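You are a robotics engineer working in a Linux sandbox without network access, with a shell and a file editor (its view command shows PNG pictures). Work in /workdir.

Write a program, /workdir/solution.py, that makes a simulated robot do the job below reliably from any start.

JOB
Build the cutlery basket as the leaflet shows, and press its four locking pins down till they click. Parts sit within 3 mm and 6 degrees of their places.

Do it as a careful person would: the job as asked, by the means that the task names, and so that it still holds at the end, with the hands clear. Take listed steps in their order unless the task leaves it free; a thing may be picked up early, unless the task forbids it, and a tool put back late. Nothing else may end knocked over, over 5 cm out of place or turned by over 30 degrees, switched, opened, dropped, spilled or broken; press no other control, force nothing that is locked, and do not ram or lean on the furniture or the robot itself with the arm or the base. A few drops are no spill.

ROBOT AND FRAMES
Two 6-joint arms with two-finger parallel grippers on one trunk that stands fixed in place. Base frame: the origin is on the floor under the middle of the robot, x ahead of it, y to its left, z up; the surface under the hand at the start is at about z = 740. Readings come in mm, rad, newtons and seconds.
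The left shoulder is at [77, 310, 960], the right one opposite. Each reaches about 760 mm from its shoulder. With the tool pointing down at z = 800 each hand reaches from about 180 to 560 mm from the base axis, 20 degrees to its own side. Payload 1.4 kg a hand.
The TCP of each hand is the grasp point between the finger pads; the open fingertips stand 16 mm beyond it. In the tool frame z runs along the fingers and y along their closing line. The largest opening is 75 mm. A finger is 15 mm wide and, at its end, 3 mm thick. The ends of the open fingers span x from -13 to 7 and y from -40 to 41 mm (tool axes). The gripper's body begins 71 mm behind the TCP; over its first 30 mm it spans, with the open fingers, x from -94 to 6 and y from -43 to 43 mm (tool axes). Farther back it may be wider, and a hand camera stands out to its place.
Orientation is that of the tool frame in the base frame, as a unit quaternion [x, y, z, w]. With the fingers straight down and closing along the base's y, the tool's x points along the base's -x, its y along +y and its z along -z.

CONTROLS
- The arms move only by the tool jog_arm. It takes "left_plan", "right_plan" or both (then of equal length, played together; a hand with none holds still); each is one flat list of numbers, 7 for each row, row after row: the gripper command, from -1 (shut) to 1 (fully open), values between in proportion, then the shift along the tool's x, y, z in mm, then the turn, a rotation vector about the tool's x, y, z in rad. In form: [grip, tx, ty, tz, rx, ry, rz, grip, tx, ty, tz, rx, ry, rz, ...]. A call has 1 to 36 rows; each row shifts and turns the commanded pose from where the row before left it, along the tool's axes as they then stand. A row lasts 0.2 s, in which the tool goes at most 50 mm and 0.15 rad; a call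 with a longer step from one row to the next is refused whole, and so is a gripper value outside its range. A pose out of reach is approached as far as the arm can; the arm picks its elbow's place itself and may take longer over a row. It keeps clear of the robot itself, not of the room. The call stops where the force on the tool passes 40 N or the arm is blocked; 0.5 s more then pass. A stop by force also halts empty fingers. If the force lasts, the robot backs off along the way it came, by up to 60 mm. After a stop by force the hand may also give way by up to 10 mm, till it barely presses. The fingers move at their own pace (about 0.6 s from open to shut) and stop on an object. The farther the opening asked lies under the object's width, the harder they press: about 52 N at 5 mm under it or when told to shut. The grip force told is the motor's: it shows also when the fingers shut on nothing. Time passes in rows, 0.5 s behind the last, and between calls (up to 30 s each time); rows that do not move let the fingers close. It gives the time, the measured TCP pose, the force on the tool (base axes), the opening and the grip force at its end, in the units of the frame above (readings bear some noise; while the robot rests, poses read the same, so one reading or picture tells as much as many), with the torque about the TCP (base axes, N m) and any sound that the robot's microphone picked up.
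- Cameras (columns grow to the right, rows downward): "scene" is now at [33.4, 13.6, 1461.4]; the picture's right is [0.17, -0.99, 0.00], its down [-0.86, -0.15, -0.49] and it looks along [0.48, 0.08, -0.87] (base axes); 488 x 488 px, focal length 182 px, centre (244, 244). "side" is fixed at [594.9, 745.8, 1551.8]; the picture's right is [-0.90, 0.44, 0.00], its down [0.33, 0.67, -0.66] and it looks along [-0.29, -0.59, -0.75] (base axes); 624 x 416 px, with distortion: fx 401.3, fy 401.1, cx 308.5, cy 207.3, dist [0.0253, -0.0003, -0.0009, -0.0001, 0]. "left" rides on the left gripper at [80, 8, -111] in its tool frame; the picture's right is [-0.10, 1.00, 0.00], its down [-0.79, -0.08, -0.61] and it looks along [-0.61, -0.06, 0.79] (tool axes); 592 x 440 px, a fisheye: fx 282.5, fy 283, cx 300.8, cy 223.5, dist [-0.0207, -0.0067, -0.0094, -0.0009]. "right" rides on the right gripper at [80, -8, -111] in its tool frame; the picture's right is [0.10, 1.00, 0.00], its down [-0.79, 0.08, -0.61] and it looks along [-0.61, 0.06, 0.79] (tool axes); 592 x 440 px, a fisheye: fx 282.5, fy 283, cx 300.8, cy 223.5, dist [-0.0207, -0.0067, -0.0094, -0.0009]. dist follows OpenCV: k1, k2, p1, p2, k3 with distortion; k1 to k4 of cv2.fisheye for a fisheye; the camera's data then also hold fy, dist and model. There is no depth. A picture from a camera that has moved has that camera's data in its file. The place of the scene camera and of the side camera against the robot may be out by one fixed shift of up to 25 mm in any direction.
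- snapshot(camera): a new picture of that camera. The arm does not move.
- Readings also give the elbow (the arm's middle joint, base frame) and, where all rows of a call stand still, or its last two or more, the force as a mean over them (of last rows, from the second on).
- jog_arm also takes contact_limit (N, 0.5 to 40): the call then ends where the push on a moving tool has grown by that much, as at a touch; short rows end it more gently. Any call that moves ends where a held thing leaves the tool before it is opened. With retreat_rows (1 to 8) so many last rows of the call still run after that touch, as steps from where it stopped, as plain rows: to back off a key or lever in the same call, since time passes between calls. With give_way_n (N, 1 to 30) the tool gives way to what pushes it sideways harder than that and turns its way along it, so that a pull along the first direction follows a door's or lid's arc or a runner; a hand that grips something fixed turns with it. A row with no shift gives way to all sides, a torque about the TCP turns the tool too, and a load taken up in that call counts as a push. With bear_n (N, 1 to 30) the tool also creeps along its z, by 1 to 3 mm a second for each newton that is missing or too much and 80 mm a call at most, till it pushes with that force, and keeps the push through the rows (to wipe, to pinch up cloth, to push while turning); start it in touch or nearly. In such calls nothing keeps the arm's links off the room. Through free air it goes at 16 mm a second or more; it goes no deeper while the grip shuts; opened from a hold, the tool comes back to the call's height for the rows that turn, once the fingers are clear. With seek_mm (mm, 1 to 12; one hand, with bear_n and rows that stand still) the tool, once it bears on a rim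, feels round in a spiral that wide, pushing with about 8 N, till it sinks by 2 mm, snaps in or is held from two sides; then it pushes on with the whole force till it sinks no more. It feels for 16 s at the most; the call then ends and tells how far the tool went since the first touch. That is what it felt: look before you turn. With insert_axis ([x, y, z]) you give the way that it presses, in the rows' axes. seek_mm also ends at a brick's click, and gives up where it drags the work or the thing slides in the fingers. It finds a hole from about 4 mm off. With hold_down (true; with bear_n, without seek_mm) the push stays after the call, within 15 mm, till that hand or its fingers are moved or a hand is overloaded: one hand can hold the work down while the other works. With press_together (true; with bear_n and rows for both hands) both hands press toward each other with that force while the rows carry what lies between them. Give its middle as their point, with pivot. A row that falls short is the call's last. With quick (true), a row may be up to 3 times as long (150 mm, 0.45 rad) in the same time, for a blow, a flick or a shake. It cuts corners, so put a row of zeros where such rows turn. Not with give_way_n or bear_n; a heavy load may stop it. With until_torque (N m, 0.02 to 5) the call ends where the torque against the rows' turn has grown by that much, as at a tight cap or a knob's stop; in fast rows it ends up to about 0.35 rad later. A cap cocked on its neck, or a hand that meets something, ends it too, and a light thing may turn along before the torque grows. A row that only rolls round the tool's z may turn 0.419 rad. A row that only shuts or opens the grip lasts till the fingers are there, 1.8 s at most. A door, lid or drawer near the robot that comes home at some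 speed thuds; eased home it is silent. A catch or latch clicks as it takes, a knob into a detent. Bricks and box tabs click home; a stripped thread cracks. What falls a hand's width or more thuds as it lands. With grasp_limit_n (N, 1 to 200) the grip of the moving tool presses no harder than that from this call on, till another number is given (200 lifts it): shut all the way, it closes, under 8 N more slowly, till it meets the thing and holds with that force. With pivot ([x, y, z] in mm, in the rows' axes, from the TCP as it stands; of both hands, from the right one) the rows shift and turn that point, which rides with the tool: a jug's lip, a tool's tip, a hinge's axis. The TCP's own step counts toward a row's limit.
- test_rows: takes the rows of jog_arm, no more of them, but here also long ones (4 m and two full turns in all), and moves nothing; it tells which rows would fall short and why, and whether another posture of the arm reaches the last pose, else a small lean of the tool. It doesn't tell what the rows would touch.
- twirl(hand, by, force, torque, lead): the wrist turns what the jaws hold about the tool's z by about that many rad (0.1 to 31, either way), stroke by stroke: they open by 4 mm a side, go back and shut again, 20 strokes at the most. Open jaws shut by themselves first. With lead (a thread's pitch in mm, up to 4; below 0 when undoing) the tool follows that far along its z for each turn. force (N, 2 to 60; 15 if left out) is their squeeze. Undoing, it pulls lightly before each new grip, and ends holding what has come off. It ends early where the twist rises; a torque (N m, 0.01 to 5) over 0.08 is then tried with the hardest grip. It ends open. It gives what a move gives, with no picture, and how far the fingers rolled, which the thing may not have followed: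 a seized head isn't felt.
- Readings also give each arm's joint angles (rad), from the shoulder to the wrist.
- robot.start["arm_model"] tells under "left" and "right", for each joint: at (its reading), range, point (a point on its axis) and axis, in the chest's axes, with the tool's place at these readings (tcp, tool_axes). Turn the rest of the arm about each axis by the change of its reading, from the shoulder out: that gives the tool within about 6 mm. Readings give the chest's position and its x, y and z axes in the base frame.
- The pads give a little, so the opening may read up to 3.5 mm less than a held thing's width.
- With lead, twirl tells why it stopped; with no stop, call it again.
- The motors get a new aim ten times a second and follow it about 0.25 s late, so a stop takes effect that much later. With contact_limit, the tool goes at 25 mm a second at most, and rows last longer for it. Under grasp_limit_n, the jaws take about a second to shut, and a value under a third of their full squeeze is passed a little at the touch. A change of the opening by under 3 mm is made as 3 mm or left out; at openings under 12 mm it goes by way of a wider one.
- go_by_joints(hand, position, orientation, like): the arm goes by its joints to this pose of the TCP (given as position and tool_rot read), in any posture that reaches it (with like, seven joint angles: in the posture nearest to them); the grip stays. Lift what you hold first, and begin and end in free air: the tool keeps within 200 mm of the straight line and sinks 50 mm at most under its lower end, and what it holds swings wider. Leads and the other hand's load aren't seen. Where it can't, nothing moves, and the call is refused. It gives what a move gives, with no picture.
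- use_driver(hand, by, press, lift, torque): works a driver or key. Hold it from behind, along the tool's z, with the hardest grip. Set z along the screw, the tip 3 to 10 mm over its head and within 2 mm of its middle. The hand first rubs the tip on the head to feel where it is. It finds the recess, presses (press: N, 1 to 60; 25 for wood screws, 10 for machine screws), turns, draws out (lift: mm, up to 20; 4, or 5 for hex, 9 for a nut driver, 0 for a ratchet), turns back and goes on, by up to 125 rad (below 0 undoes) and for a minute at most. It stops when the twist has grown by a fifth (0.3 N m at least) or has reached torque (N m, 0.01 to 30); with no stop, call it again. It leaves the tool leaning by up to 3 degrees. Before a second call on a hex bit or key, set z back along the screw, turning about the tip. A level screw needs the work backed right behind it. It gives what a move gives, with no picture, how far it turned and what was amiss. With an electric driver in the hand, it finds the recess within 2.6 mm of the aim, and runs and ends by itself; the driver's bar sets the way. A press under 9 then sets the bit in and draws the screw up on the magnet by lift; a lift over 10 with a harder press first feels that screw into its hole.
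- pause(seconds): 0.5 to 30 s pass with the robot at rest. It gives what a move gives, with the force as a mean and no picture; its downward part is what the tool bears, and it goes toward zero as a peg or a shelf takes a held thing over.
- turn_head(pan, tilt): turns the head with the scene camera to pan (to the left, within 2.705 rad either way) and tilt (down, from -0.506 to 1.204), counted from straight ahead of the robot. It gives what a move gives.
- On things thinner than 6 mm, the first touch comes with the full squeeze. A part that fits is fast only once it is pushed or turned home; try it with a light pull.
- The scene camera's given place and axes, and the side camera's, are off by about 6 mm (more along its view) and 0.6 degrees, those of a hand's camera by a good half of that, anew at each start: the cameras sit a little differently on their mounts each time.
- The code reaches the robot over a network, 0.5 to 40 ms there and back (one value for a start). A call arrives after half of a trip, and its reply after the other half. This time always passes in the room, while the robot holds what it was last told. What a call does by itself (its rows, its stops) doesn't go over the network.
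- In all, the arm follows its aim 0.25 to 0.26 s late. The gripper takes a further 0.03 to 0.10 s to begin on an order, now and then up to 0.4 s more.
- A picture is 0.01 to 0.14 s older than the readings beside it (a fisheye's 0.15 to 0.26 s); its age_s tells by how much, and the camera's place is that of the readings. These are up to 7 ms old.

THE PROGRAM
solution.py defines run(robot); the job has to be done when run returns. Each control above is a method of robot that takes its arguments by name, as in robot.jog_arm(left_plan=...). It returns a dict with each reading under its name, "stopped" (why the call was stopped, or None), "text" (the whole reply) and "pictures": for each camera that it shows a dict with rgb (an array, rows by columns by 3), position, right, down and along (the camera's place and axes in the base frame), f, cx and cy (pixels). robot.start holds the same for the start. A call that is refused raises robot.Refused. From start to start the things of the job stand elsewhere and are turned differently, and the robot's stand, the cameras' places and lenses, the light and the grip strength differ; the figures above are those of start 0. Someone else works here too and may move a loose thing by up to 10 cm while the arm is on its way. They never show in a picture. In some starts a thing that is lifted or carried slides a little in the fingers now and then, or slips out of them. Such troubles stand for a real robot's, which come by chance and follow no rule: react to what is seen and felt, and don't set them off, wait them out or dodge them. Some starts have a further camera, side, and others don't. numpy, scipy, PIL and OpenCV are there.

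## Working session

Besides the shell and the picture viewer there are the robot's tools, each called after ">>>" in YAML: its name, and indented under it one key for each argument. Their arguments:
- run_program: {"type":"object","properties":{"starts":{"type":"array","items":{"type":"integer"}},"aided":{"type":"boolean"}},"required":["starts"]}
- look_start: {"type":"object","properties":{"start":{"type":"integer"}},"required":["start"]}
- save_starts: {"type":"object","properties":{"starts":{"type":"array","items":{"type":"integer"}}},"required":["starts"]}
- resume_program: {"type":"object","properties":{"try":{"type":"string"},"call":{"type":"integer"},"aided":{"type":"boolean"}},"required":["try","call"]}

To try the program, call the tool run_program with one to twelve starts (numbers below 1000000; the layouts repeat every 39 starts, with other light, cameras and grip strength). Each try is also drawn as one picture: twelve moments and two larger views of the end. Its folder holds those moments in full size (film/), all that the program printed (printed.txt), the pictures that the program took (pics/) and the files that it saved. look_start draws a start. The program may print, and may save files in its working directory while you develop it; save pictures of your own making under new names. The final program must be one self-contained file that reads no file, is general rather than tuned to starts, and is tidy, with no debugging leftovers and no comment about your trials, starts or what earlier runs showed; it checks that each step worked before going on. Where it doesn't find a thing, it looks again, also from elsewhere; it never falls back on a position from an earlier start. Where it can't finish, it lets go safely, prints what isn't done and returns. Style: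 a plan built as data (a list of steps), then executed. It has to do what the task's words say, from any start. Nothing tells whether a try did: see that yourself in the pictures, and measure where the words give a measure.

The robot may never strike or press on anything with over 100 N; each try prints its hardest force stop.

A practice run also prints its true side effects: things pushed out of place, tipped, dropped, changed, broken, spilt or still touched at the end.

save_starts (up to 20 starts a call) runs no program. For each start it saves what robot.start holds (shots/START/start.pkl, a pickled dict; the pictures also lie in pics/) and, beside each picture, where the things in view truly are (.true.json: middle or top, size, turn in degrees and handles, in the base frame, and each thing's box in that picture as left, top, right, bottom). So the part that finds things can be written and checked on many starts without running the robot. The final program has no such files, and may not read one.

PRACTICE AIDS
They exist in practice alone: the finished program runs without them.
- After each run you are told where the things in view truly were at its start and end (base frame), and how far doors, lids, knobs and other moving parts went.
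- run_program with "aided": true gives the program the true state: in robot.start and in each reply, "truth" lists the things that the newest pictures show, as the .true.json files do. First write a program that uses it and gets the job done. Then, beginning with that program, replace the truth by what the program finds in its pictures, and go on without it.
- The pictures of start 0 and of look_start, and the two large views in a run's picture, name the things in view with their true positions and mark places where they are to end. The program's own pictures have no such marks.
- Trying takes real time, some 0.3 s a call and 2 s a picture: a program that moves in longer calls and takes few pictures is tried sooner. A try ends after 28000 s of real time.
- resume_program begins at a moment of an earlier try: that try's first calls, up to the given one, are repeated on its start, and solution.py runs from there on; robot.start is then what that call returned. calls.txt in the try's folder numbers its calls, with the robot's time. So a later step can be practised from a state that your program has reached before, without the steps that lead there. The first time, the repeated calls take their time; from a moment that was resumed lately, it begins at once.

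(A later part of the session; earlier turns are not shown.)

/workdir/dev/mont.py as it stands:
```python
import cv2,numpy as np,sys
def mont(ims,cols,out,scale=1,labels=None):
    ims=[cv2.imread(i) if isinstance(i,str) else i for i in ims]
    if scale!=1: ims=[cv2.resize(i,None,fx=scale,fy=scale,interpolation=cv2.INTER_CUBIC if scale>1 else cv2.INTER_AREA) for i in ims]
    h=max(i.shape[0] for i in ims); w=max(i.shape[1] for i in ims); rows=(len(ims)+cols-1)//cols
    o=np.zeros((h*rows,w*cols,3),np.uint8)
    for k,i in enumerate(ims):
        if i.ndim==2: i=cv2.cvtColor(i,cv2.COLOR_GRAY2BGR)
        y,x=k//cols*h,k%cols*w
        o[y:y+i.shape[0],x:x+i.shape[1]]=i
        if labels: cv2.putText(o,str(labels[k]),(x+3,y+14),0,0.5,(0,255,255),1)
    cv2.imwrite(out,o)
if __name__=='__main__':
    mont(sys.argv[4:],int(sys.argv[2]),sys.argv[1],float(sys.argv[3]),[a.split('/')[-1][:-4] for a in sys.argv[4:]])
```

View /tmp/m.png

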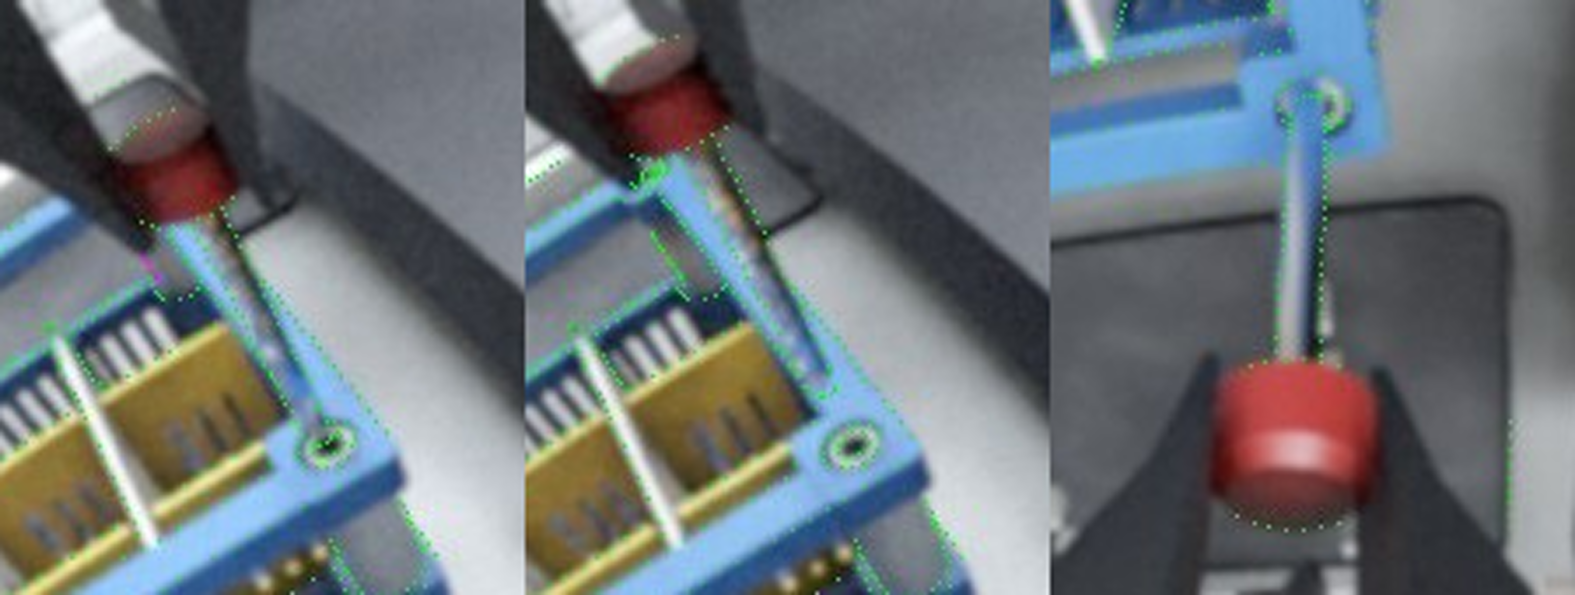

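```bash
cd /workdir; awk -F'[][|]' '$2>=385 && $2<=530' runs/024_start71/log.txt | grep -v "   run " | cut -c1-215 | head -70; echo; awk -F'[][|]' '$2>=1360 && $2<=1400' runs/024_start71/log.txt | cut -c1-215 | head -40
```

```text
[387|177]   v77/78 l ba:224/0.54 po*:23/0.33! rel [-0.3  1.2 28.5] sd [0.7 2.1 1.7] in [-8.1 -0.4 15.4] t-e [ -0.2  -3.  -12.5] tilt 178
[389|179]   v78/79 r po*:32/0.75 rel [-0.7 -4.6 26.1] sd [0.4 0.7 0.8] in [-6.8 -0.3 16.4] t-e [  0.   -0.3 -10.1] tilt 178
[389|180]   v79/80 l ba:224/0.55 po*:21/0.31! rel [-0.7 -4.5 26.1] sd [0.4 0.7 0.8] in [-6.8 -0.3 16.4] t-e [  0.1  -0.3 -11.1] tilt 178
[392|182]   v80/81 r po*:31/0.62 rel [-1.3 -0.7 20.4] sd [0.4 0.6 0.7] in [-6.7 -0.4 16.5] t-e [ -0.4   0.2 -10.4] tilt 178
[392|183]   v81/82 l ba:224/0.54 po*:26/0.36! rel [-1.3 -0.7 20.4] sd [0.4 0.6 0.7] in [-6.7 -0.4 16.5] t-e [ -0.4   0.2 -10.5] tilt 178
[395|186]   v82/84 r po*:31/0.66 rel [-0.9 -0.8 18.6] sd [0.4 0.6 0.7] in [-6.6 -0.4 16.4] t-e [ 0.2 -0.  -9.6] tilt 178
[395|187]   v83/85 l ba:224/0.56 po*:27/0.39! rel [-0.9 -0.8 18.6] sd [0.4 0.6 0.7] in [-6.6 -0.4 16.4] t-e [ 0.2 -0.  -9.6] tilt 178
[398|189]   v84/86 r po*:31/0.65 rel [-0.2  1.1 23.2] sd [0.4 0.5 0.6] in [-6.5 -0.4 16.5] t-e [ -0.2   0.2 -10.2] tilt 178
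[398|190]   v85/87 l ba:224/0.53 po*:28/0.42! rel [-0.2  1.1 23.2] sd [0.4 0.5 0.6] in [-6.5 -0.4 16.5] t-e [ -0.2   0.2 -10.3] tilt 178
[400|192]   v86/88 r po*:31/0.64 rel [-0.3  0.5 23.1] sd [0.4 0.5 0.6] in [-6.5 -0.4 16.6] t-e [ -0.1   0.7 -10.2] tilt 178
[400|193]   v87/89 l ba:224/0.54 po*:29/0.41! rel [-0.3  0.5 23.1] sd [0.4 0.5 0.6] in [-6.5 -0.4 16.6] t-e [ -0.1   0.7 -10.2] tilt 178
[406|195]   push 3 [ 446.2 -267.7  757. ] F [-0.4  2.   6.6]
[406|196]   v88/90 r ra:273/0.83(2.0) po*:31/0.71 rel [-1.5 -2.9 10.4] sd [0.4 0.6 0.7] in [-6.4 -0.3 16.7] t-e [-0.3  1.5 -9.4] tilt 179
[406|197]   v89/91 l ba:226/0.53 po*:13/0.34! rel [-1.5 -2.8 10.4] sd [0.4 0.6 0.7] in [-6.4 -0.3 16.7] t-e [-0.2  1.5 -9.4] tilt 179
[408|199]   v90/92 l ba:226/0.54 po*:30/0.47(1.4) rel [-3.8  2.6 24.6] sd [0.5 1.9 0.7] in [-7.3 -0.3 17.6] t-e [  0.1   0.4 -11.6] tilt 177
[410|201]   v91/93 r ra:311/0.83(1.6) po*:30/0.67 rel [-1.3 -3.  18.2] sd [0.4 1.  0.6] in [-6.5 -0.3 17.9] t-e [-0.4  2.4 -9.2] tilt 176
[410|202]   v92/94 l ba:226/0.55 po*:30/0.42! rel [-1.3 -3.  18.2] sd [0.4 1.  0.6] in [-6.6 -0.3 18. ] t-e [-0.4  2.3 -9.2] tilt 176
[413|204]   v93/95 r po*:31/0.62 rel [-1.5 -2.5 21.6] sd [0.4 0.8 0.5] in [-6.3 -0.3 18. ] t-e [-0.2  1.9 -9.7] tilt 176
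[413|205]   v94/96 l ba:226/0.53 po*:30/0.44! rel [-1.5 -2.5 21.6] sd [0.4 0.8 0.5] in [-6.3 -0.3 18. ] t-e [-0.2  1.8 -9.7] tilt 176
[416|208]   v95/98 r po*:31/0.65 rel [-2.2 -0.9 22. ] sd [0.4 0.6 0.5] in [-6.3 -0.2 18. ] t-e [-0.4  1.5 -9. ] tilt 176
[416|209]   v96/99 l ba:227/0.54 po:61/0.42! po*:30/0.47 rel [-2.2 -1.1 22.5] sd [0.3 0.6 0.4] in [-6.  -0.3 17.6] t-e [-0.4  1.6 -9.5] tilt 176
[419|211]   v97/100 r po*:31/0.62 rel [-1.6 -2.  22.5] sd [0.3 0.5 0.4] in [-5.9 -0.3 17.6] t-e [-0.2  3.4 -9.5] tilt 176
[419|212]   v98/101 l ba:227/0.53 po:61/0.45(2.6) po*:30/0.42! rel [-1.6 -2.  22.5] sd [0.3 0.5 0.4] in [-5.9 -0.3 17.7] t-e [-0.1  2.3 -9.5] tilt 176
[422|214]   v99/102 r po*:31/0.65 rel [-0.  -2.1 22.5] sd [0.3 0.5 0.4] in [-5.9 -0.3 17.6] t-e [-0.4  3.3 -9.5] tilt 176
[422|215]   v100/103 l ba:227/0.53 po*:30/0.46 rel [-0.1 -2.2 22.7] sd [0.3 0.5 0.3] in [-5.7 -0.2 17.5] t-e [-0.3  3.4 -9.7] tilt 176
[427|217]   push 3 [ 449.  -267.9  768.3] F [-1.5  1.9 11.1]
[427|219]   RECON post [ 5.9 -0.6 -8.5]
[427|219]   v101/105 r ra:303/0.79(2.1) le:39/0.98(1.5) po*:31/0.67 rel [ 2.1 -2.2 22.7] sd [0.3 0.6 0.6] in [-5.7 -0.2 17.5] t-e [ 0.1  2.8 -9.7] tilt 177
[427|220]   v102/106 l ba:227/0.54 po:62/0.29! po*:26/0.42! rel [ 2.1 -2.1 22.7] sd [0.3 0.6 0.6] in [-5.7 -0.2 17.5] t-e [ 0.1  2.8 -9.7] tilt 177
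[429|222]   v103/107 l ba:227/0.53 po:62/0.29! po*:33/0.43! rel [-1.6  2.1 26.5] sd [0.6 2.2 1.6] in [-5.7 -0.2 17.5] t-e [ -0.6   3.3 -13.5] tilt 176
[432|224]   v104/108 r po*:31/0.71 rel [-1.   1.5 22.5] sd [0.3 0.7 1.1] in [-6.6 -0.2 17.5] t-e [-0.6  1.9 -9.5] tilt 175
[432|225]   v105/109 l ba:227/0.53 po:62/0.30! po*:31/0.44! rel [-1.   1.6 22.5] sd [0.3 0.7 1.1] in [-6.6 -0.2 17.5] t-e [-0.6  1.9 -9.5] tilt 175
[435|227]   v106/110 r po*:31/0.72 rel [ 1.1  2.7 22.4] sd [0.3 0.5 0.9] in [-6.8 -0.2 17.6] t-e [-0.4  1.5 -9.4] tilt 177
[435|228]   v107/111 l ba:227/0.54 po:63/0.32! po*:30/0.40! rel [ 1.1  2.7 22.4] sd [0.3 0.5 0.9] in [-6.8 -0.2 17.6] t-e [-0.4  1.4 -9.4] tilt 177
[438|230]   v108/112 r po*:31/0.72 rel [ 3.3  3.1 22.4] sd [0.3 0.4 0.7] in [-6.9 -0.2 17.7] t-e [-0.2  2.  -9.4] tilt 177
[438|231]   v109/113 l ba:227/0.54 po:62/0.34! po*:29/0.44! rel [ 3.3  3.1 22.4] sd [0.3 0.4 0.7] in [-6.9 -0.2 17.7] t-e [-0.2  2.  -9.4] tilt 177
[441|233]   v110/114 r po*:31/0.66 rel [-0.4 -0.2 22.2] sd [0.3 0.4 0.7] in [-6.7 -0.2 17.6] t-e [-0.1  2.4 -9.3] tilt 177
[441|234]   v111/115 l ba:227/0.52 po:62/0.36! po*:29/0.49 rel [-0.4 -0.3 23. ] sd [0.3 0.4 0.4] in [-6.3 -0.2 17. ] t-e [ -0.1   2.5 -10. ] tilt 177
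[444|236]   v112/116 r po*:32/0.67 rel [ 1.5  1.2 22.8] sd [0.3 0.4 0.4] in [-6.2 -0.2 17. ] t-e [ 0.3  2.1 -9.9] tilt 176
[444|237]   v113/117 l ba:227/0.52 po:62/0.33! po*:30/0.49 rel [ 1.4  1.1 23.1] sd [0.2 0.4 0.3] in [-6.1 -0.2 16.9] t-e [  0.3   2.2 -10.1] tilt 176
[449|239]   push 3 [ 451.6 -269.   768.8] F [-1.7  3.1 14.2]
[449|241]   v114/119 r ra:284/0.83(2.1) po*:31/0.72 rel [ 4.5 -4.7 23.5] sd [0.3 0.6 0.6] in [-5.9 -0.2 16.6] t-e [  0.4   1.7 -10.5] tilt 178
[449|242]   v115/120 l ba:227/0.53 po:62/0.29! po*:22/0.47! rel [ 4.5 -4.7 23.5] sd [0.3 0.6 0.6] in [-5.9 -0.2 16.6] t-e [  0.4   1.7 -10.5] tilt 178
[451|244]   v116/121 l ba:227/0.52 po:62/0.29! po*:30/0.48! rel [-0.7  1.9 26.9] sd [0.6 2.2 1.6] in [-5.9 -0.2 16.6] t-e [  0.2   2.3 -14. ] tilt 177
[453|246]   v117/122 r ra:303/0.79(2.4) po*:31/0.70 rel [-2.3 -2.8 14. ] sd [0.3 1.  1.1] in [-6.  -0.2 16.3] t-e [ -0.4   1.8 -11. ] tilt 176
[453|247]   v118/123 l ba:227/0.52 po:62/0.30! po*:29/0.33! rel [-2.3 -2.8 14. ] sd [0.3 1.  1.1] in [-6.  -0.2 16.3] t-e [ -0.4   1.8 -11. ] tilt 176
[456|249]   v119/124 r po*:32/0.69 rel [-3.  -0.6 23.7] sd [0.3 0.8 0.9] in [-5.7 -0.2 16.5] t-e [ -0.6   2.1 -10.7] tilt 176
[456|250]   v120/125 l ba:227/0.53 po:62/0.32! po*:30/0.40! rel [-3.  -0.6 23.7] sd [0.3 0.8 0.9] in [-5.7 -0.2 16.5] t-e [ -0.6   2.1 -10.7] tilt 176
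[459|252]   v121/126 r po*:31/0.74 rel [-2.6  1.  23.4] sd [0.3 0.5 0.8] in [-5.8 -0.1 16.8] t-e [ -0.6   2.8 -10.5] tilt 175
[459|253]   v122/127 l ba:227/0.53 po:62/0.31! po*:30/0.41! rel [-2.6  1.  23.4] sd [0.3 0.5 0.8] in [-5.8 -0.1 16.8] t-e [ -0.6   2.8 -10.5] tilt 175
[462|255]   v123/128 r ra:315/0.83(1.7) po*:32/0.73 rel [-2.9  2.  23.5] sd [0.3 0.4 0.7] in [-5.8 -0.1 16.9] t-e [ -0.2   2.2 -10.5] tilt 176
[462|256]   v124/129 l ba:227/0.53 po:62/0.30! po*:29/0.45 rel [-3.   1.9 23.4] sd [0.2 0.4 0.4] in [-5.8 -0.1 16.9] t-e [ -0.1   2.2 -10.5] tilt 176
[465|258]   v125/130 r po*:31/0.72 rel [-1.5 -4.1 11.8] sd [0.3 0.4 0.4] in [-5.8 -0.1 16.7] t-e [ -0.3   3.1 -10.9] tilt 175
[465|259]   v126/131 l ba:227/0.53 po:62/0.32! po*:22/0.36! rel [-1.5 -4.  11.8] sd [0.3 0.4 0.4] in [-5.8 -0.1 16.8] t-e [ -0.3   3.1 -10.9] tilt 175
[470|261]   push 3 [ 446.2 -266.1  769.2] F [-0.5  1.5 11.6]
[470|262]   v127/132 r ra:296/0.78(2.0) pi:54/0.35! po*:32/0.67 rel [-1.8 -1.4 23.1] sd [0.3 0.6 0.6] in [-5.6 -0.1 16.8] t-e [ -0.4   2.3 -10.1] tilt 178
[470|263]   v128/133 l ba:227/0.53 po:62/0.33! po*:23/0.38! rel [-1.8 -1.4 23.1] sd [0.3 0.6 0.6] in [-5.6 -0.1 16.8] t-e [ -0.4   2.2 -10.1] tilt 178
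[472|265]   v129/134 l ba:227/0.53 po:62/0.31! po*:32/0.50(2.4) rel [-4.6  6.7 25.1] sd [0.5 1.9 0.7] in [-7.3 -0.1 18.2] t-e [  0.3   2.1 -11.2] tilt 176
[474|267]   v130/135 r ra:317/0.82(1.7) pi:50/0.37! po*:30/0.68 rel [-1.9 -2.7 21.7] sd [0.3 0.9 0.6] in [-6.4 -0.1 17.8] t-e [-0.1  2.8 -8.8] tilt 175
[474|268]   v131/136 l ba:227/0.54 po:62/0.31! po*:31/0.48 rel [-2.  -2.9 21.8] sd [0.3 0.9 0.4] in [-6.3 -0.  17.7] t-e [-0.1  2.9 -8.9] tilt 175
[477|270]   v132/137 r pi:52/0.40! po*:31/0.68 rel [ 1.5 -2.  22.2] sd [0.3 0.7 0.4] in [-6.1 -0.  17.8] t-e [-0.1  3.1 -9.2] tilt 175
[477|271]   v133/138 l ba:228/0.54 po:62/0.34! po*:30/0.47 rel [ 1.5 -2.  22.4] sd [0.3 0.7 0.3] in [-6.  -0.  17.6] t-e [-0.1  3.1 -9.5] tilt 175
[480|273]   v134/139 r pi:52/0.34! po*:31/0.68 rel [-0.9 -2.2 22.2] sd [0.2 0.6 0.3] in [-5.9 -0.  17.7] t-e [ 0.2  2.5 -9.3] tilt 175
[480|274]   v135/140 l ba:227/0.55 po:62/0.32! po*:30/0.49 rel [-0.9 -2.2 22.2] sd [0.2 0.6 0.3] in [-6.  -0.1 17.7] t-e [ 0.2  2.5 -9.3] tilt 175
[483|276]   v136/141 r po*:31/0.68 rel [ 1.6 -1.  22.3] sd [0.2 0.5 0.3] in [-6.  -0.1 17.7] t-e [ 0.1  3.2 -9.3] tilt 175
[483|277]   v137/142 l ba:228/0.55 po:62/0.30! po*:30/0.43! rel [ 1.6 -1.  22.3] sd [0.2 0.5 0.3] in [-6.  -0.1 17.7] t-e [ 0.1  3.2 -9.3] tilt 175
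[486|279]   v138/143 r pi:50/0.38! po*:31/0.68 rel [-0.1 -2.8 22.1] sd [0.2 0.4 0.3] in [-5.9 -0.  17.7] t-e [-0.7  3.1 -9.2] tilt 175
[486|280]   v139/144 l ba:228/0.54 po:62/0.33! po*:30/0.40! rel [-0.1 -2.8 22.1] sd [0.2 0.4 0.3] in [-5.9 -0.1 17.7] t-e [-0.7  3.1 -9.2] tilt 175
[491|282]   push 3 [ 449.7 -267.9  768.3] F [-2.3  2.2 12.6]
[491|283]   v140/145 r ra:307/0.78(1.7) pi:52/0.36! po*:31/0.70 rel [ 1.6 -2.2 22. ] sd [0.3 0.6 0.5] in [-5.8 -0.1 17.6] t-e [ 0.1  3.2 -9. ] tilt 177

[1360|832]   run 0 [-0.9 -1.8 -1.3] 
[1360|833]   v372/378 r pi*:72/0.73 rel [ 2.4 -0.7 91.3] sd [0.2 0.2 0.2] in [66.5  0.6 61.4] t-e [ 0.2 -0.6 -1.9] tilt 1
[1360|834]   v373/379 l ba:148/0.60 pi*:48/0.71 rel [ 2.4 -0.7 91.3] sd [0.2 0.2 0.2] in [66.5  0.6 61.3] t-e [ 0.2 -0.6 -1.9] tilt 1
[1363|835]   run 0 [-0.3  0.1  1.6] 
[1363|836]   v374/380 r pi*:72/0.72 rel [ 0.1  0.4 86.3] sd [0.2 0.2 0.2] in [66.5  0.6 61.3] t-e [-0.1 -0.6 -0.9] tilt 1
[1363|837]   v375/381 l ba:148/0.63 pi*:48/0.72 rel [ 0.2  0.3 86.2] sd [0.2 0.2 0.2] in [66.6  0.6 61.3] t-e [-0.1 -0.7 -0.8] tilt 1
[1367|838]   run 9 [-0.2  0.7 -0.6] 
[1369|839]   push 3 [467.9 160.7 848.4] F [0.4 0.5 0.5]
[1369|840]   v376/382 r ba:45/0.65(1.7) pi*:54/0.66 rel [-2.   2.1 60.4] sd [0.6 0.7 0.3] in [66.6  0.6 61.2] t-e [-0.3 -1.  -1. ] tilt 1
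[1369|841]   v377/383 l ba:149/0.59 pi*:28/0.58 rel [-1.7  1.7 60.2] sd [0.3 0.3 0.3] in [66.6  0.6 61.3] t-e [-0.5 -1.3 -0.8] tilt 1
[1370|842]   push 0 [469.6 160.1 850.5] F [-1.1  0.4 -0.4]
[1373|844]   push 3 [466.7 161.5 843.4] F [1.7 2.5 0.6]
[1373|845]   v378/384 r ba:58/0.69(2.4) pi*:50/0.68 rel [-2.5  2.4 53. ] sd [0.7 0.7 0.3] in [66.6  0.6 61.3] t-e [ 0.3 -0.1 -1.7] tilt 0
[1373|846]   v379/385 l ba:149/0.61 pi*:23/0.51 sh:24/0.44! rel [-1.9  1.8 52.8] sd [0.4 0.4 0.3] in [66.3  0.6 61.6] t-e [-0.  -0.7 -1.5] tilt 0
[1374|847]   push 0 [469.2 160.3 843.5] F [ 0.9  1.4 -0.3]
[1378|849]   push 6 [466.5 163.9 826.2] F [-0.4 -0.9  7.8]
[1381|851]   push 6 [480.3 176.5 821.8] F [-1.8 -1.7 11.1]
[1383|852]   push 0 [481.8 176.6 824.8] F [-1.7 -1.6  5.9]
[1384|853]   TEXT right hand out of reach, approached as far as the arm can: row 1 (row 1: the arm can't take that pose from this posture; short by 0.0 mm and 0.087 rad)
[1385|854] PRINT Setback: the right arm fell short of its aim
[1386|855]   grip 40 39.5
[1390|858]   grip 32 31.9
[1390|859] TAKE pin right cost 1.6 at [ 350.1 -324.4  750. ] tool z [0.15, -0.0, -0.99] phi -10 grip [-4.   0.  95.4] 40 q [-0.1  0.2  2.2  0.6  1.5  0. ]
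```

```bash
cd /workdir; grep -E "snap|PRESS pin|FIT pin" runs/024_start66/log.txt | cut -c1-150; tail -32 runs/024_start66/log.txt | cut -c1-200; echo; awk -F'[][|]' '$2>=960 && $2<=1030' runs/024_start68/log.txt | grep -v "   run " | cut -c1-215 | head -40
```

```text
[746|442] FIT pin seat [502.4 131.1 798.4] basket
[808|487] FIT pin seat [ 498.6 -124.   798.6] basket
[866|524] FIT pin seat [316.7 128.5 799. ] basket
[973|603] FIT pin seat [ 319.3 -124.   799.2] basket
[1011|632] PRESS pin [ 500.4 -123.2  798.8] 10.6
[1033|641]   TEXT heard: snap
[1038|645] PRESS pin [499.1 129.4 798.1] 9.2
[1060|654]   TEXT heard: snap
[1064|658] PRESS pin [ 317.7 -123.8  796.9] 8.4
[1087|668]   TEXT heard: snap
[1091|672] PRESS pin [316.6 129.2 798.8] 9.8
[1111|681]   TEXT heard: snap
[1061|655]   push 0 [497.6 132.1 887.7] F [0.  0.4 7.8]
[1064|657]   grip 40 40.1
[1064|658]   v268 l ba:247/0.74(2.3) pi:25/0.92(2.4) le:46/0.95(1.7) rel [-0.5  0.6 -2. ] sd [0.5 0.5 1.1]  t-e [-0.  -0.7  0.3] tilt 1
[1064|658] PRESS pin [ 317.7 -123.8  796.9] 8.4
[1064|658]   stance right [0.0, 0.0, -1.0]
[1073|661]   v269 r ba:250/0.75(1.3) pi:39/0.93 rel [0.1 0.1 7.9] sd [0.5 0.5 0.9]  t-e [-1.3  1.2  0.9] tilt 1
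[1074|662]   grip 0 0.0
[1077|663]   run 0 [-1.3 -2.1 -1.8] 
[1079|664]   run 0 [0.  2.1 2.2] 
[1082|665]   run 0 [ 0.6 -1.4  0.1] 
[1084|666]   run 5 [ 0.9 -1.5 -5.4] 
[1086|667]   push 9 [ 316.9 -121.8  889.9] F [-0.1 -0.6  9.1]
[1087|668]   TEXT heard: snap
[1088|669]   push 0 [ 318.  -123.4  887. ] F [-0.4  1.4  7.7]
[1091|671]   grip 40 40.1
[1091|672]   v270 r ba:274/0.74(2.1) pi:39/0.90(2.0) rel [ 0.1  0.2 -1.9] sd [0.5 0.5 1.1]  t-e [-1.6  1.2  0.6] tilt 0
[1091|672] PRESS pin [316.6 129.2 798.8] 9.8
[1091|672]   stance left [0.0, -0.0, -1.0]
[1100|675]   v271 l ba:251/0.75(1.5) pi:39/0.86 pi:38/0.91(1.6) rel [-0.3  0.1  9.3] sd [0.5 0.5 1. ]  t-e [ 0.4  1.2 -0.1] tilt 0
[1101|676]   grip 0 0.0
[1104|677]   run 0 [ 0.7 -0.5  3.7] 
[1106|678]   run 0 [0.  1.3 0.5] 
[1109|679]   run 5 [-0.2 -1.6 -4.6] 
[1110|680]   push 9 [316.7 130.7 891.6] F [1.4 0.4 8. ]
[1111|681]   TEXT heard: snap
[1112|682]   push 0 [316.1 129.9 887.7] F [ 1.4 -0.7  7.9]
[1116|684]   grip 40 40.1
[1116|685]   v272 l ba:262/0.74(1.1) pi:39/0.90 rel [-0.3  0.1 -0.5] sd [0.5 0.5 1. ]  t-e [ 0.4  0.9 -1.3] tilt 0
[1125|688]   v273 r ba:218/0.77(2.5) pi:38/0.93 rel [-0.3  0.1 -0.9] sd [0.5 0.5 0.4]  t-e [ 0.4  1.  -0.9] tilt 0
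[1135|691]   v274 l ba:189/0.71(2.7) ra:305/0.72(1.8) pi:39/0.93 rel [-0.3  0.2 -0.9] sd [0.5 0.5 0.3]  t-e [ 0.3  0.8 -0.8] tilt 0
[1140|692] PRINT The basket is built and its four pins are locked.
[1140|692] PRINT 1140.5 274 2176

[961|476]   v178/182 r ba:161/0.56(1.9) po:76/0.64 t-e [ 1.7 -0.6 -1.2] tilt 0
[967|478]   grip 0 21.1
[969|479] FIT post seat [237.9 125.7 834.3] basket
[974|481]   v179/183 r ba:155/0.73(2.5) ra:120/0.78(1.8) po*:29/0.83 rel [-2.1 -3.9 48.2] sd [0.5 0.5 1.1] in [-5.   0.  12.1] t-e [-0.1  0.4 -0.3] tilt 1
[976|483]   v180/184 r ba:141/0.69(2.2) po*:29/0.84 rel [-0.1  1.4 30.7] sd [0.4 0.4 0.9] in [-4.8  0.  11.6] t-e [-0.1  0.  -0.8] tilt 1
[979|485]   v181/185 r ba:136/0.69 po*:29/0.81 rel [ 1.  -0.8 18.1] sd [0.3 0.3 0.8] in [-4.5 -0.  11.2] t-e [ 0.5  0.  -1.2] tilt 0
[981|487]   v182/186 r ba:138/0.70 po*:29/0.83 rel [ 0.7  0.5 21.9] sd [0.3 0.3 0.7] in [-4.4  0.  11. ] t-e [ 0.7 -0.3 -1. ] tilt 0
[984|489]   v183/187 r ba:134/0.68 po*:29/0.81 rel [-0.4  1.3 20.3] sd [0.3 0.3 0.7] in [-4.4 -0.  10.9] t-e [ 0.9  0.2 -1.4] tilt 0
[986|491]   v184/188 r ba:133/0.68 po*:29/0.84 rel [-1.8 -0.3 19.3] sd [0.3 0.3 0.6] in [-4.4 -0.  10.8] t-e [ 0.3 -0.5 -1.4] tilt 0
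[991|493]   push 3 [239.2 125.8 799.3] F [-0.4  0.1  3.2]
[991|494]   v185/189 r ba:125/0.68 po*:29/0.85 rel [ 0.2 -0.6  0.2] sd [0.4 0.4 0.7] in [-4.5 -0.  10.6] t-e [ 0.1  0.8 -0.2] tilt 0
[992|495]   push 3 [239.1 125.8 799.5] F [-0.8 -0.7  3.7]
[995|497]   push 6 [238.4 126.5 799. ] F [0.8 1.6 7.4]
[997|498]   push 0 [237.5 127.  800.2] F [0.9 0.9 0.6]
[998|499]   grip 42 41.8
[1000|501]   v186/190 r ba:147/0.67(1.9) po:76/0.77 rel [ 0.  -0.1  2.3] sd [0.4 0.3 0.9]  t-e [ 0.7 -0.1 -3.4] tilt 0
[1000|501] PRINT Setback: no hand can take a post to its seat
[1025|502]   grip 42 41.8
[1028|505]   grip 42 41.7
[1029|506] SEEK post [ 541.2 -280.5  738.2]
```

```bash
cd /workdir/runs/024_start71; awk -F'[][|]' '$2>=330 && $2<=390' log.txt | grep -v "   run " | cut -c1-215 | head -30;  awk -F'[][|]' '$2>=491 && $2<=540' log.txt | grep -v "   run " | cut -c1-215 | head -30; python3 ../../dev/mont.py /tmp/m.png 2 1.3 v084.jpg v085.jpg v072.jpg v068.jpg
```

```text
[332|133]   v54 r po*:32/0.66 rel [ 0.7  0.  20.1] sd [0.6 0.6 0.7] in [-7.6 -0.1 16.3] t-e [-0.3 -0.4 -9.1] tilt 178
[335|135]   v55 r po*:32/0.68 rel [ 0.4 -0.4 19.6] sd [0.6 0.5 0.6] in [-7.6 -0.1 16. ] t-e [-0.  -0.8 -9.6] tilt 178
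[337|137]   v56 r po*:32/0.64 rel [-0.9 -1.3 18.1] sd [0.6 0.5 0.6] in [-7.6 -0.1 15.9] t-e [  0.1  -1.1 -10.1] tilt 178
[342|139]   push 3 [ 446.9 -265.9  757. ] F [0.5 1.1 5.6]
[342|140]   v57 r ra:260/0.82(1.7) po*:32/0.67 rel [-1.3 -2.3 10.4] sd [0.6 0.7 0.7] in [-7.3 -0.  16.1] t-e [ 0.6 -1.1 -9.4] tilt 178
[346|143]   v58 r po*:32/0.73 rel [-1.4 -0.1 25.5] sd [0.6 1.  1.1] in [-7.4  0.  15.3] t-e [  0.5  -0.9 -10.5] tilt 178
[349|145]   v59 r po*:32/0.71 rel [ 0.3  0.6 20.4] sd [0.6 0.7 0.9] in [-7.4  0.1 15.2] t-e [  0.2  -0.9 -10.4] tilt 178
[352|147]   v60 r po*:32/0.65 rel [-0.4 -0.  18.7] sd [0.6 0.7 0.8] in [-7.5  0.1 14.8] t-e [ -0.3  -1.1 -10.7] tilt 178
[358|149]   v61 l ba:219/0.57 po*:20/0.60 rel [-0.2  0.8 17.4] sd [0.4 0.7 0.5] in [-7.8 -0.2 15.1] t-e [ -0.3  -1.9 -10.4] tilt 178
[363|151]   push 3 [ 447.  -266.3  758.1] F [-1.8  0.4  6.1]
[363|152]   v62 r po*:32/0.59 rel [-1.  -0.2 11.2] sd [0.4 0.8 0.6] in [-7.8 -0.2 15.1] t-e [  0.5  -1.8 -10.2] tilt 177
[363|153]   v63 l ba:221/0.56 po*:8/0.17! rel [-0.9 -0.1 11.2] sd [0.4 0.8 0.6] in [-7.8 -0.2 15.1] t-e [  0.5  -1.9 -10.2] tilt 177
[365|155]   v64 l ba:221/0.56 po*:24/0.40! rel [-3.6  2.8 27.1] sd [0.7 2.1 1.7] in [-7.8 -0.2 15.1] t-e [ -0.   -2.  -13.2] tilt 179
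[368|157]   v65 r po*:32/0.68(1.0) rel [ 0.8 -3.7 23.7] sd [0.5 1.  1.1] in [-8.1 -0.2 16.1] t-e [ 0.2 -1.3 -9.7] tilt 178
[368|158]   v66 l ba:221/0.57 po*:22/0.29! rel [ 0.8 -3.7 23.7] sd [0.5 1.  1.1] in [-8.1 -0.2 16.1] t-e [ 0.2 -1.3 -9.7] tilt 178
[371|160]   v67 r po*:32/0.68 rel [ 0.1  0.6 20.8] sd [0.5 0.8 0.9] in [-8.1 -0.2 15.2] t-e [ 0.3 -1.7 -9.8] tilt 178
[371|161]   v68 l ba:221/0.56 po*:23/0.30! rel [ 0.1  0.6 20.8] sd [0.5 0.8 0.9] in [-8.1 -0.2 15.2] t-e [ 0.3 -1.7 -9.8] tilt 178
[374|164]   v69/70 r po*:32/0.65 rel [ 1.2 -0.  22. ] sd [0.5 0.7 0.8] in [-8.1 -0.2 15.2] t-e [  0.1  -2.6 -10. ] tilt 178
[374|165]   v70/71 l ba:221/0.55 po*:20/0.27! rel [ 1.2 -0.  22. ] sd [0.5 0.7 0.8] in [-8.1 -0.2 15.2] t-e [  0.2  -2.6 -10. ] tilt 178
[376|167]   v71/72 r po*:32/0.61 rel [ 0.8 -0.1 16.7] sd [0.4 0.6 0.7] in [-8.  -0.2 15.2] t-e [  0.5  -2.2 -10.8] tilt 178
[376|168]   v72/73 l ba:222/0.56 po*:20/0.54 rel [ 1.2  0.  16.5] sd [0.4 0.6 0.4] in [-8.2 -0.3 15.4] t-e [  0.3  -2.3 -10.5] tilt 178
[379|170]   v73/74 r po*:32/0.64 rel [ 1.3  0.3 19.2] sd [0.4 0.6 0.4] in [-8.2 -0.3 15.3] t-e [ -0.   -1.8 -10.2] tilt 179
[379|171]   v74/75 l ba:223/0.54 po*:20/0.40! rel [ 1.3  0.3 19.2] sd [0.4 0.6 0.4] in [-8.2 -0.3 15.3] t-e [ -0.   -1.8 -10.2] tilt 179
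[384|173]   push 3 [ 448.8 -265.4  758. ] F [-1.   0.7  5.2]
[384|174]   v75/76 r po*:32/0.63 rel [ 1.2 -0.1 10.8] sd [0.4 0.7 0.6] in [-8.1 -0.3 15.4] t-e [ 0.5 -1.9 -9.8] tilt 178
[384|175]   v76/77 l ba:224/0.54 po*:8/0.17! rel [ 1.2 -0.1 10.8] sd [0.4 0.7 0.6] in [-8.1 -0.3 15.4] t-e [ 0.5 -2.  -9.8] tilt 178
[387|177]   v77/78 l ba:224/0.54 po*:23/0.33! rel [-0.3  1.2 28.5] sd [0.7 2.1 1.7] in [-8.1 -0.4 15.4] t-e [ -0.2  -3.  -12.5] tilt 178
[389|179]   v78/79 r po*:32/0.75 rel [-0.7 -4.6 26.1] sd [0.4 0.7 0.8] in [-6.8 -0.3 16.4] t-e [  0.   -0.3 -10.1] tilt 178
[389|180]   v79/80 l ba:224/0.55 po*:21/0.31! rel [-0.7 -4.5 26.1] sd [0.4 0.7 0.8] in [-6.8 -0.3 16.4] t-e [  0.1  -0.3 -11.1] tilt 178
[491|282]   push 3 [ 449.7 -267.9  768.3] F [-2.3  2.2 12.6]
[491|283]   v140/145 r ra:307/0.78(1.7) pi:52/0.36! po*:31/0.70 rel [ 1.6 -2.2 22. ] sd [0.3 0.6 0.5] in [-5.8 -0.1 17.6] t-e [ 0.1  3.2 -9. ] tilt 177
[491|284]   v141/146 l ba:228/0.54 po:62/0.33! po*:27/0.43! rel [ 1.6 -2.2 22. ] sd [0.2 0.6 0.5] in [-5.8 -0.1 17.6] t-e [ 0.   3.1 -9.1] tilt 177
[493|286]   v142/147 l ba:228/0.54 po:62/0.30! po*:33/0.53(2.5) rel [-2.1  2.8 24.4] sd [0.5 2.  0.7] in [-7.6 -0.1 18.9] t-e [ -0.7   3.1 -11.5] tilt 175
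[493|286] PRINT Setback: the post won't go in
[495|288]   grip 75.0 74.9
[496|289] FIT post seat [ 447.4 -265.6  784. ] rail tray
[505|292]   v143/148 r ra:332/0.86(2.0) po*:32/0.69(2.0) rel [-0.8 -1.6 48.4] sd [0.4 1.1 1.2] in [-6.1 -0.1 17.5] t-e [ 1.2  3.1 -9.4] tilt 175
[507|294]   v144/149 r ra:313/0.86(2.0) po*:31/0.69 rel [-1.3 -0.6 25.2] sd [0.3 0.8 1. ] in [-6.1 -0.1 17.3] t-e [ 0.9  2.7 -9.2] tilt 175
[510|296]   v145/150 r po*:31/0.74 rel [-1.8  0.4 23.2] sd [0.3 0.6 0.8] in [-6.  -0.1 17.1] t-e [  0.4   3.  -10.2] tilt 176
[512|298]   v146/151 r po*:30/0.79 rel [-0.7 -0.5 23.4] sd [0.3 0.6 0.8] in [-5.8 -0.1 16.9] t-e [  1.2   2.7 -10.5] tilt 176
[515|300]   v147/152 r po*:31/0.74 rel [ 0.4  0.4 23.7] sd [0.3 0.5 0.7] in [-5.6 -0.1 16.7] t-e [  0.4   2.3 -10.7] tilt 176
[518|302]   v148/153 r po*:31/0.74 rel [-1.5 -2.3 23.4] sd [0.3 0.5 0.6] in [-5.5 -0.1 16.6] t-e [  1.    2.8 -10.5] tilt 175
[522|304]   push 3 [ 451.4 -263.5  769. ] F [-0.5  1.9 13.8]
[522|305]   v149/154 r ra:308/0.75(2.3) po*:32/0.73 rel [ 3.3  0.6 23.5] sd [0.3 0.6 0.7] in [-5.4 -0.1 16.5] t-e [  0.8   2.6 -10.6] tilt 176
[527|308]   v150/155 r po*:32/0.76 rel [ 0.3 -1.  24.4] sd [0.4 1.  1.2] in [-4.8 -0.1 16.4] t-e [  1.1   3.4 -11.5] tilt 174
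[529|310]   v151/156 r po*:33/0.78(1.2) rel [ 0.4  2.  23.3] sd [0.4 0.5 0.9] in [-6.   0.  16.8] t-e [  0.6   2.9 -10.4] tilt 175
[532|312]   v152/157 r po*:33/0.74 rel [ 0.4  0.4 23.6] sd [0.3 0.4 0.8] in [-5.8  0.  16.6] t-e [  0.4   2.7 -10.7] tilt 175
[535|314]   v153/158 r po*:33/0.72 rel [ 0.7 -3.1 23.5] sd [0.3 0.4 0.7] in [-5.6  0.  16.6] t-e [  0.8   3.  -10.6] tilt 176
[538|316]   v154/159 r po*:33/0.74 rel [ 0.5 -1.6 23.8] sd [0.3 0.4 0.6] in [-5.5  0.  16.5] t-e [  1.3   2.7 -10.8] tilt 175
```

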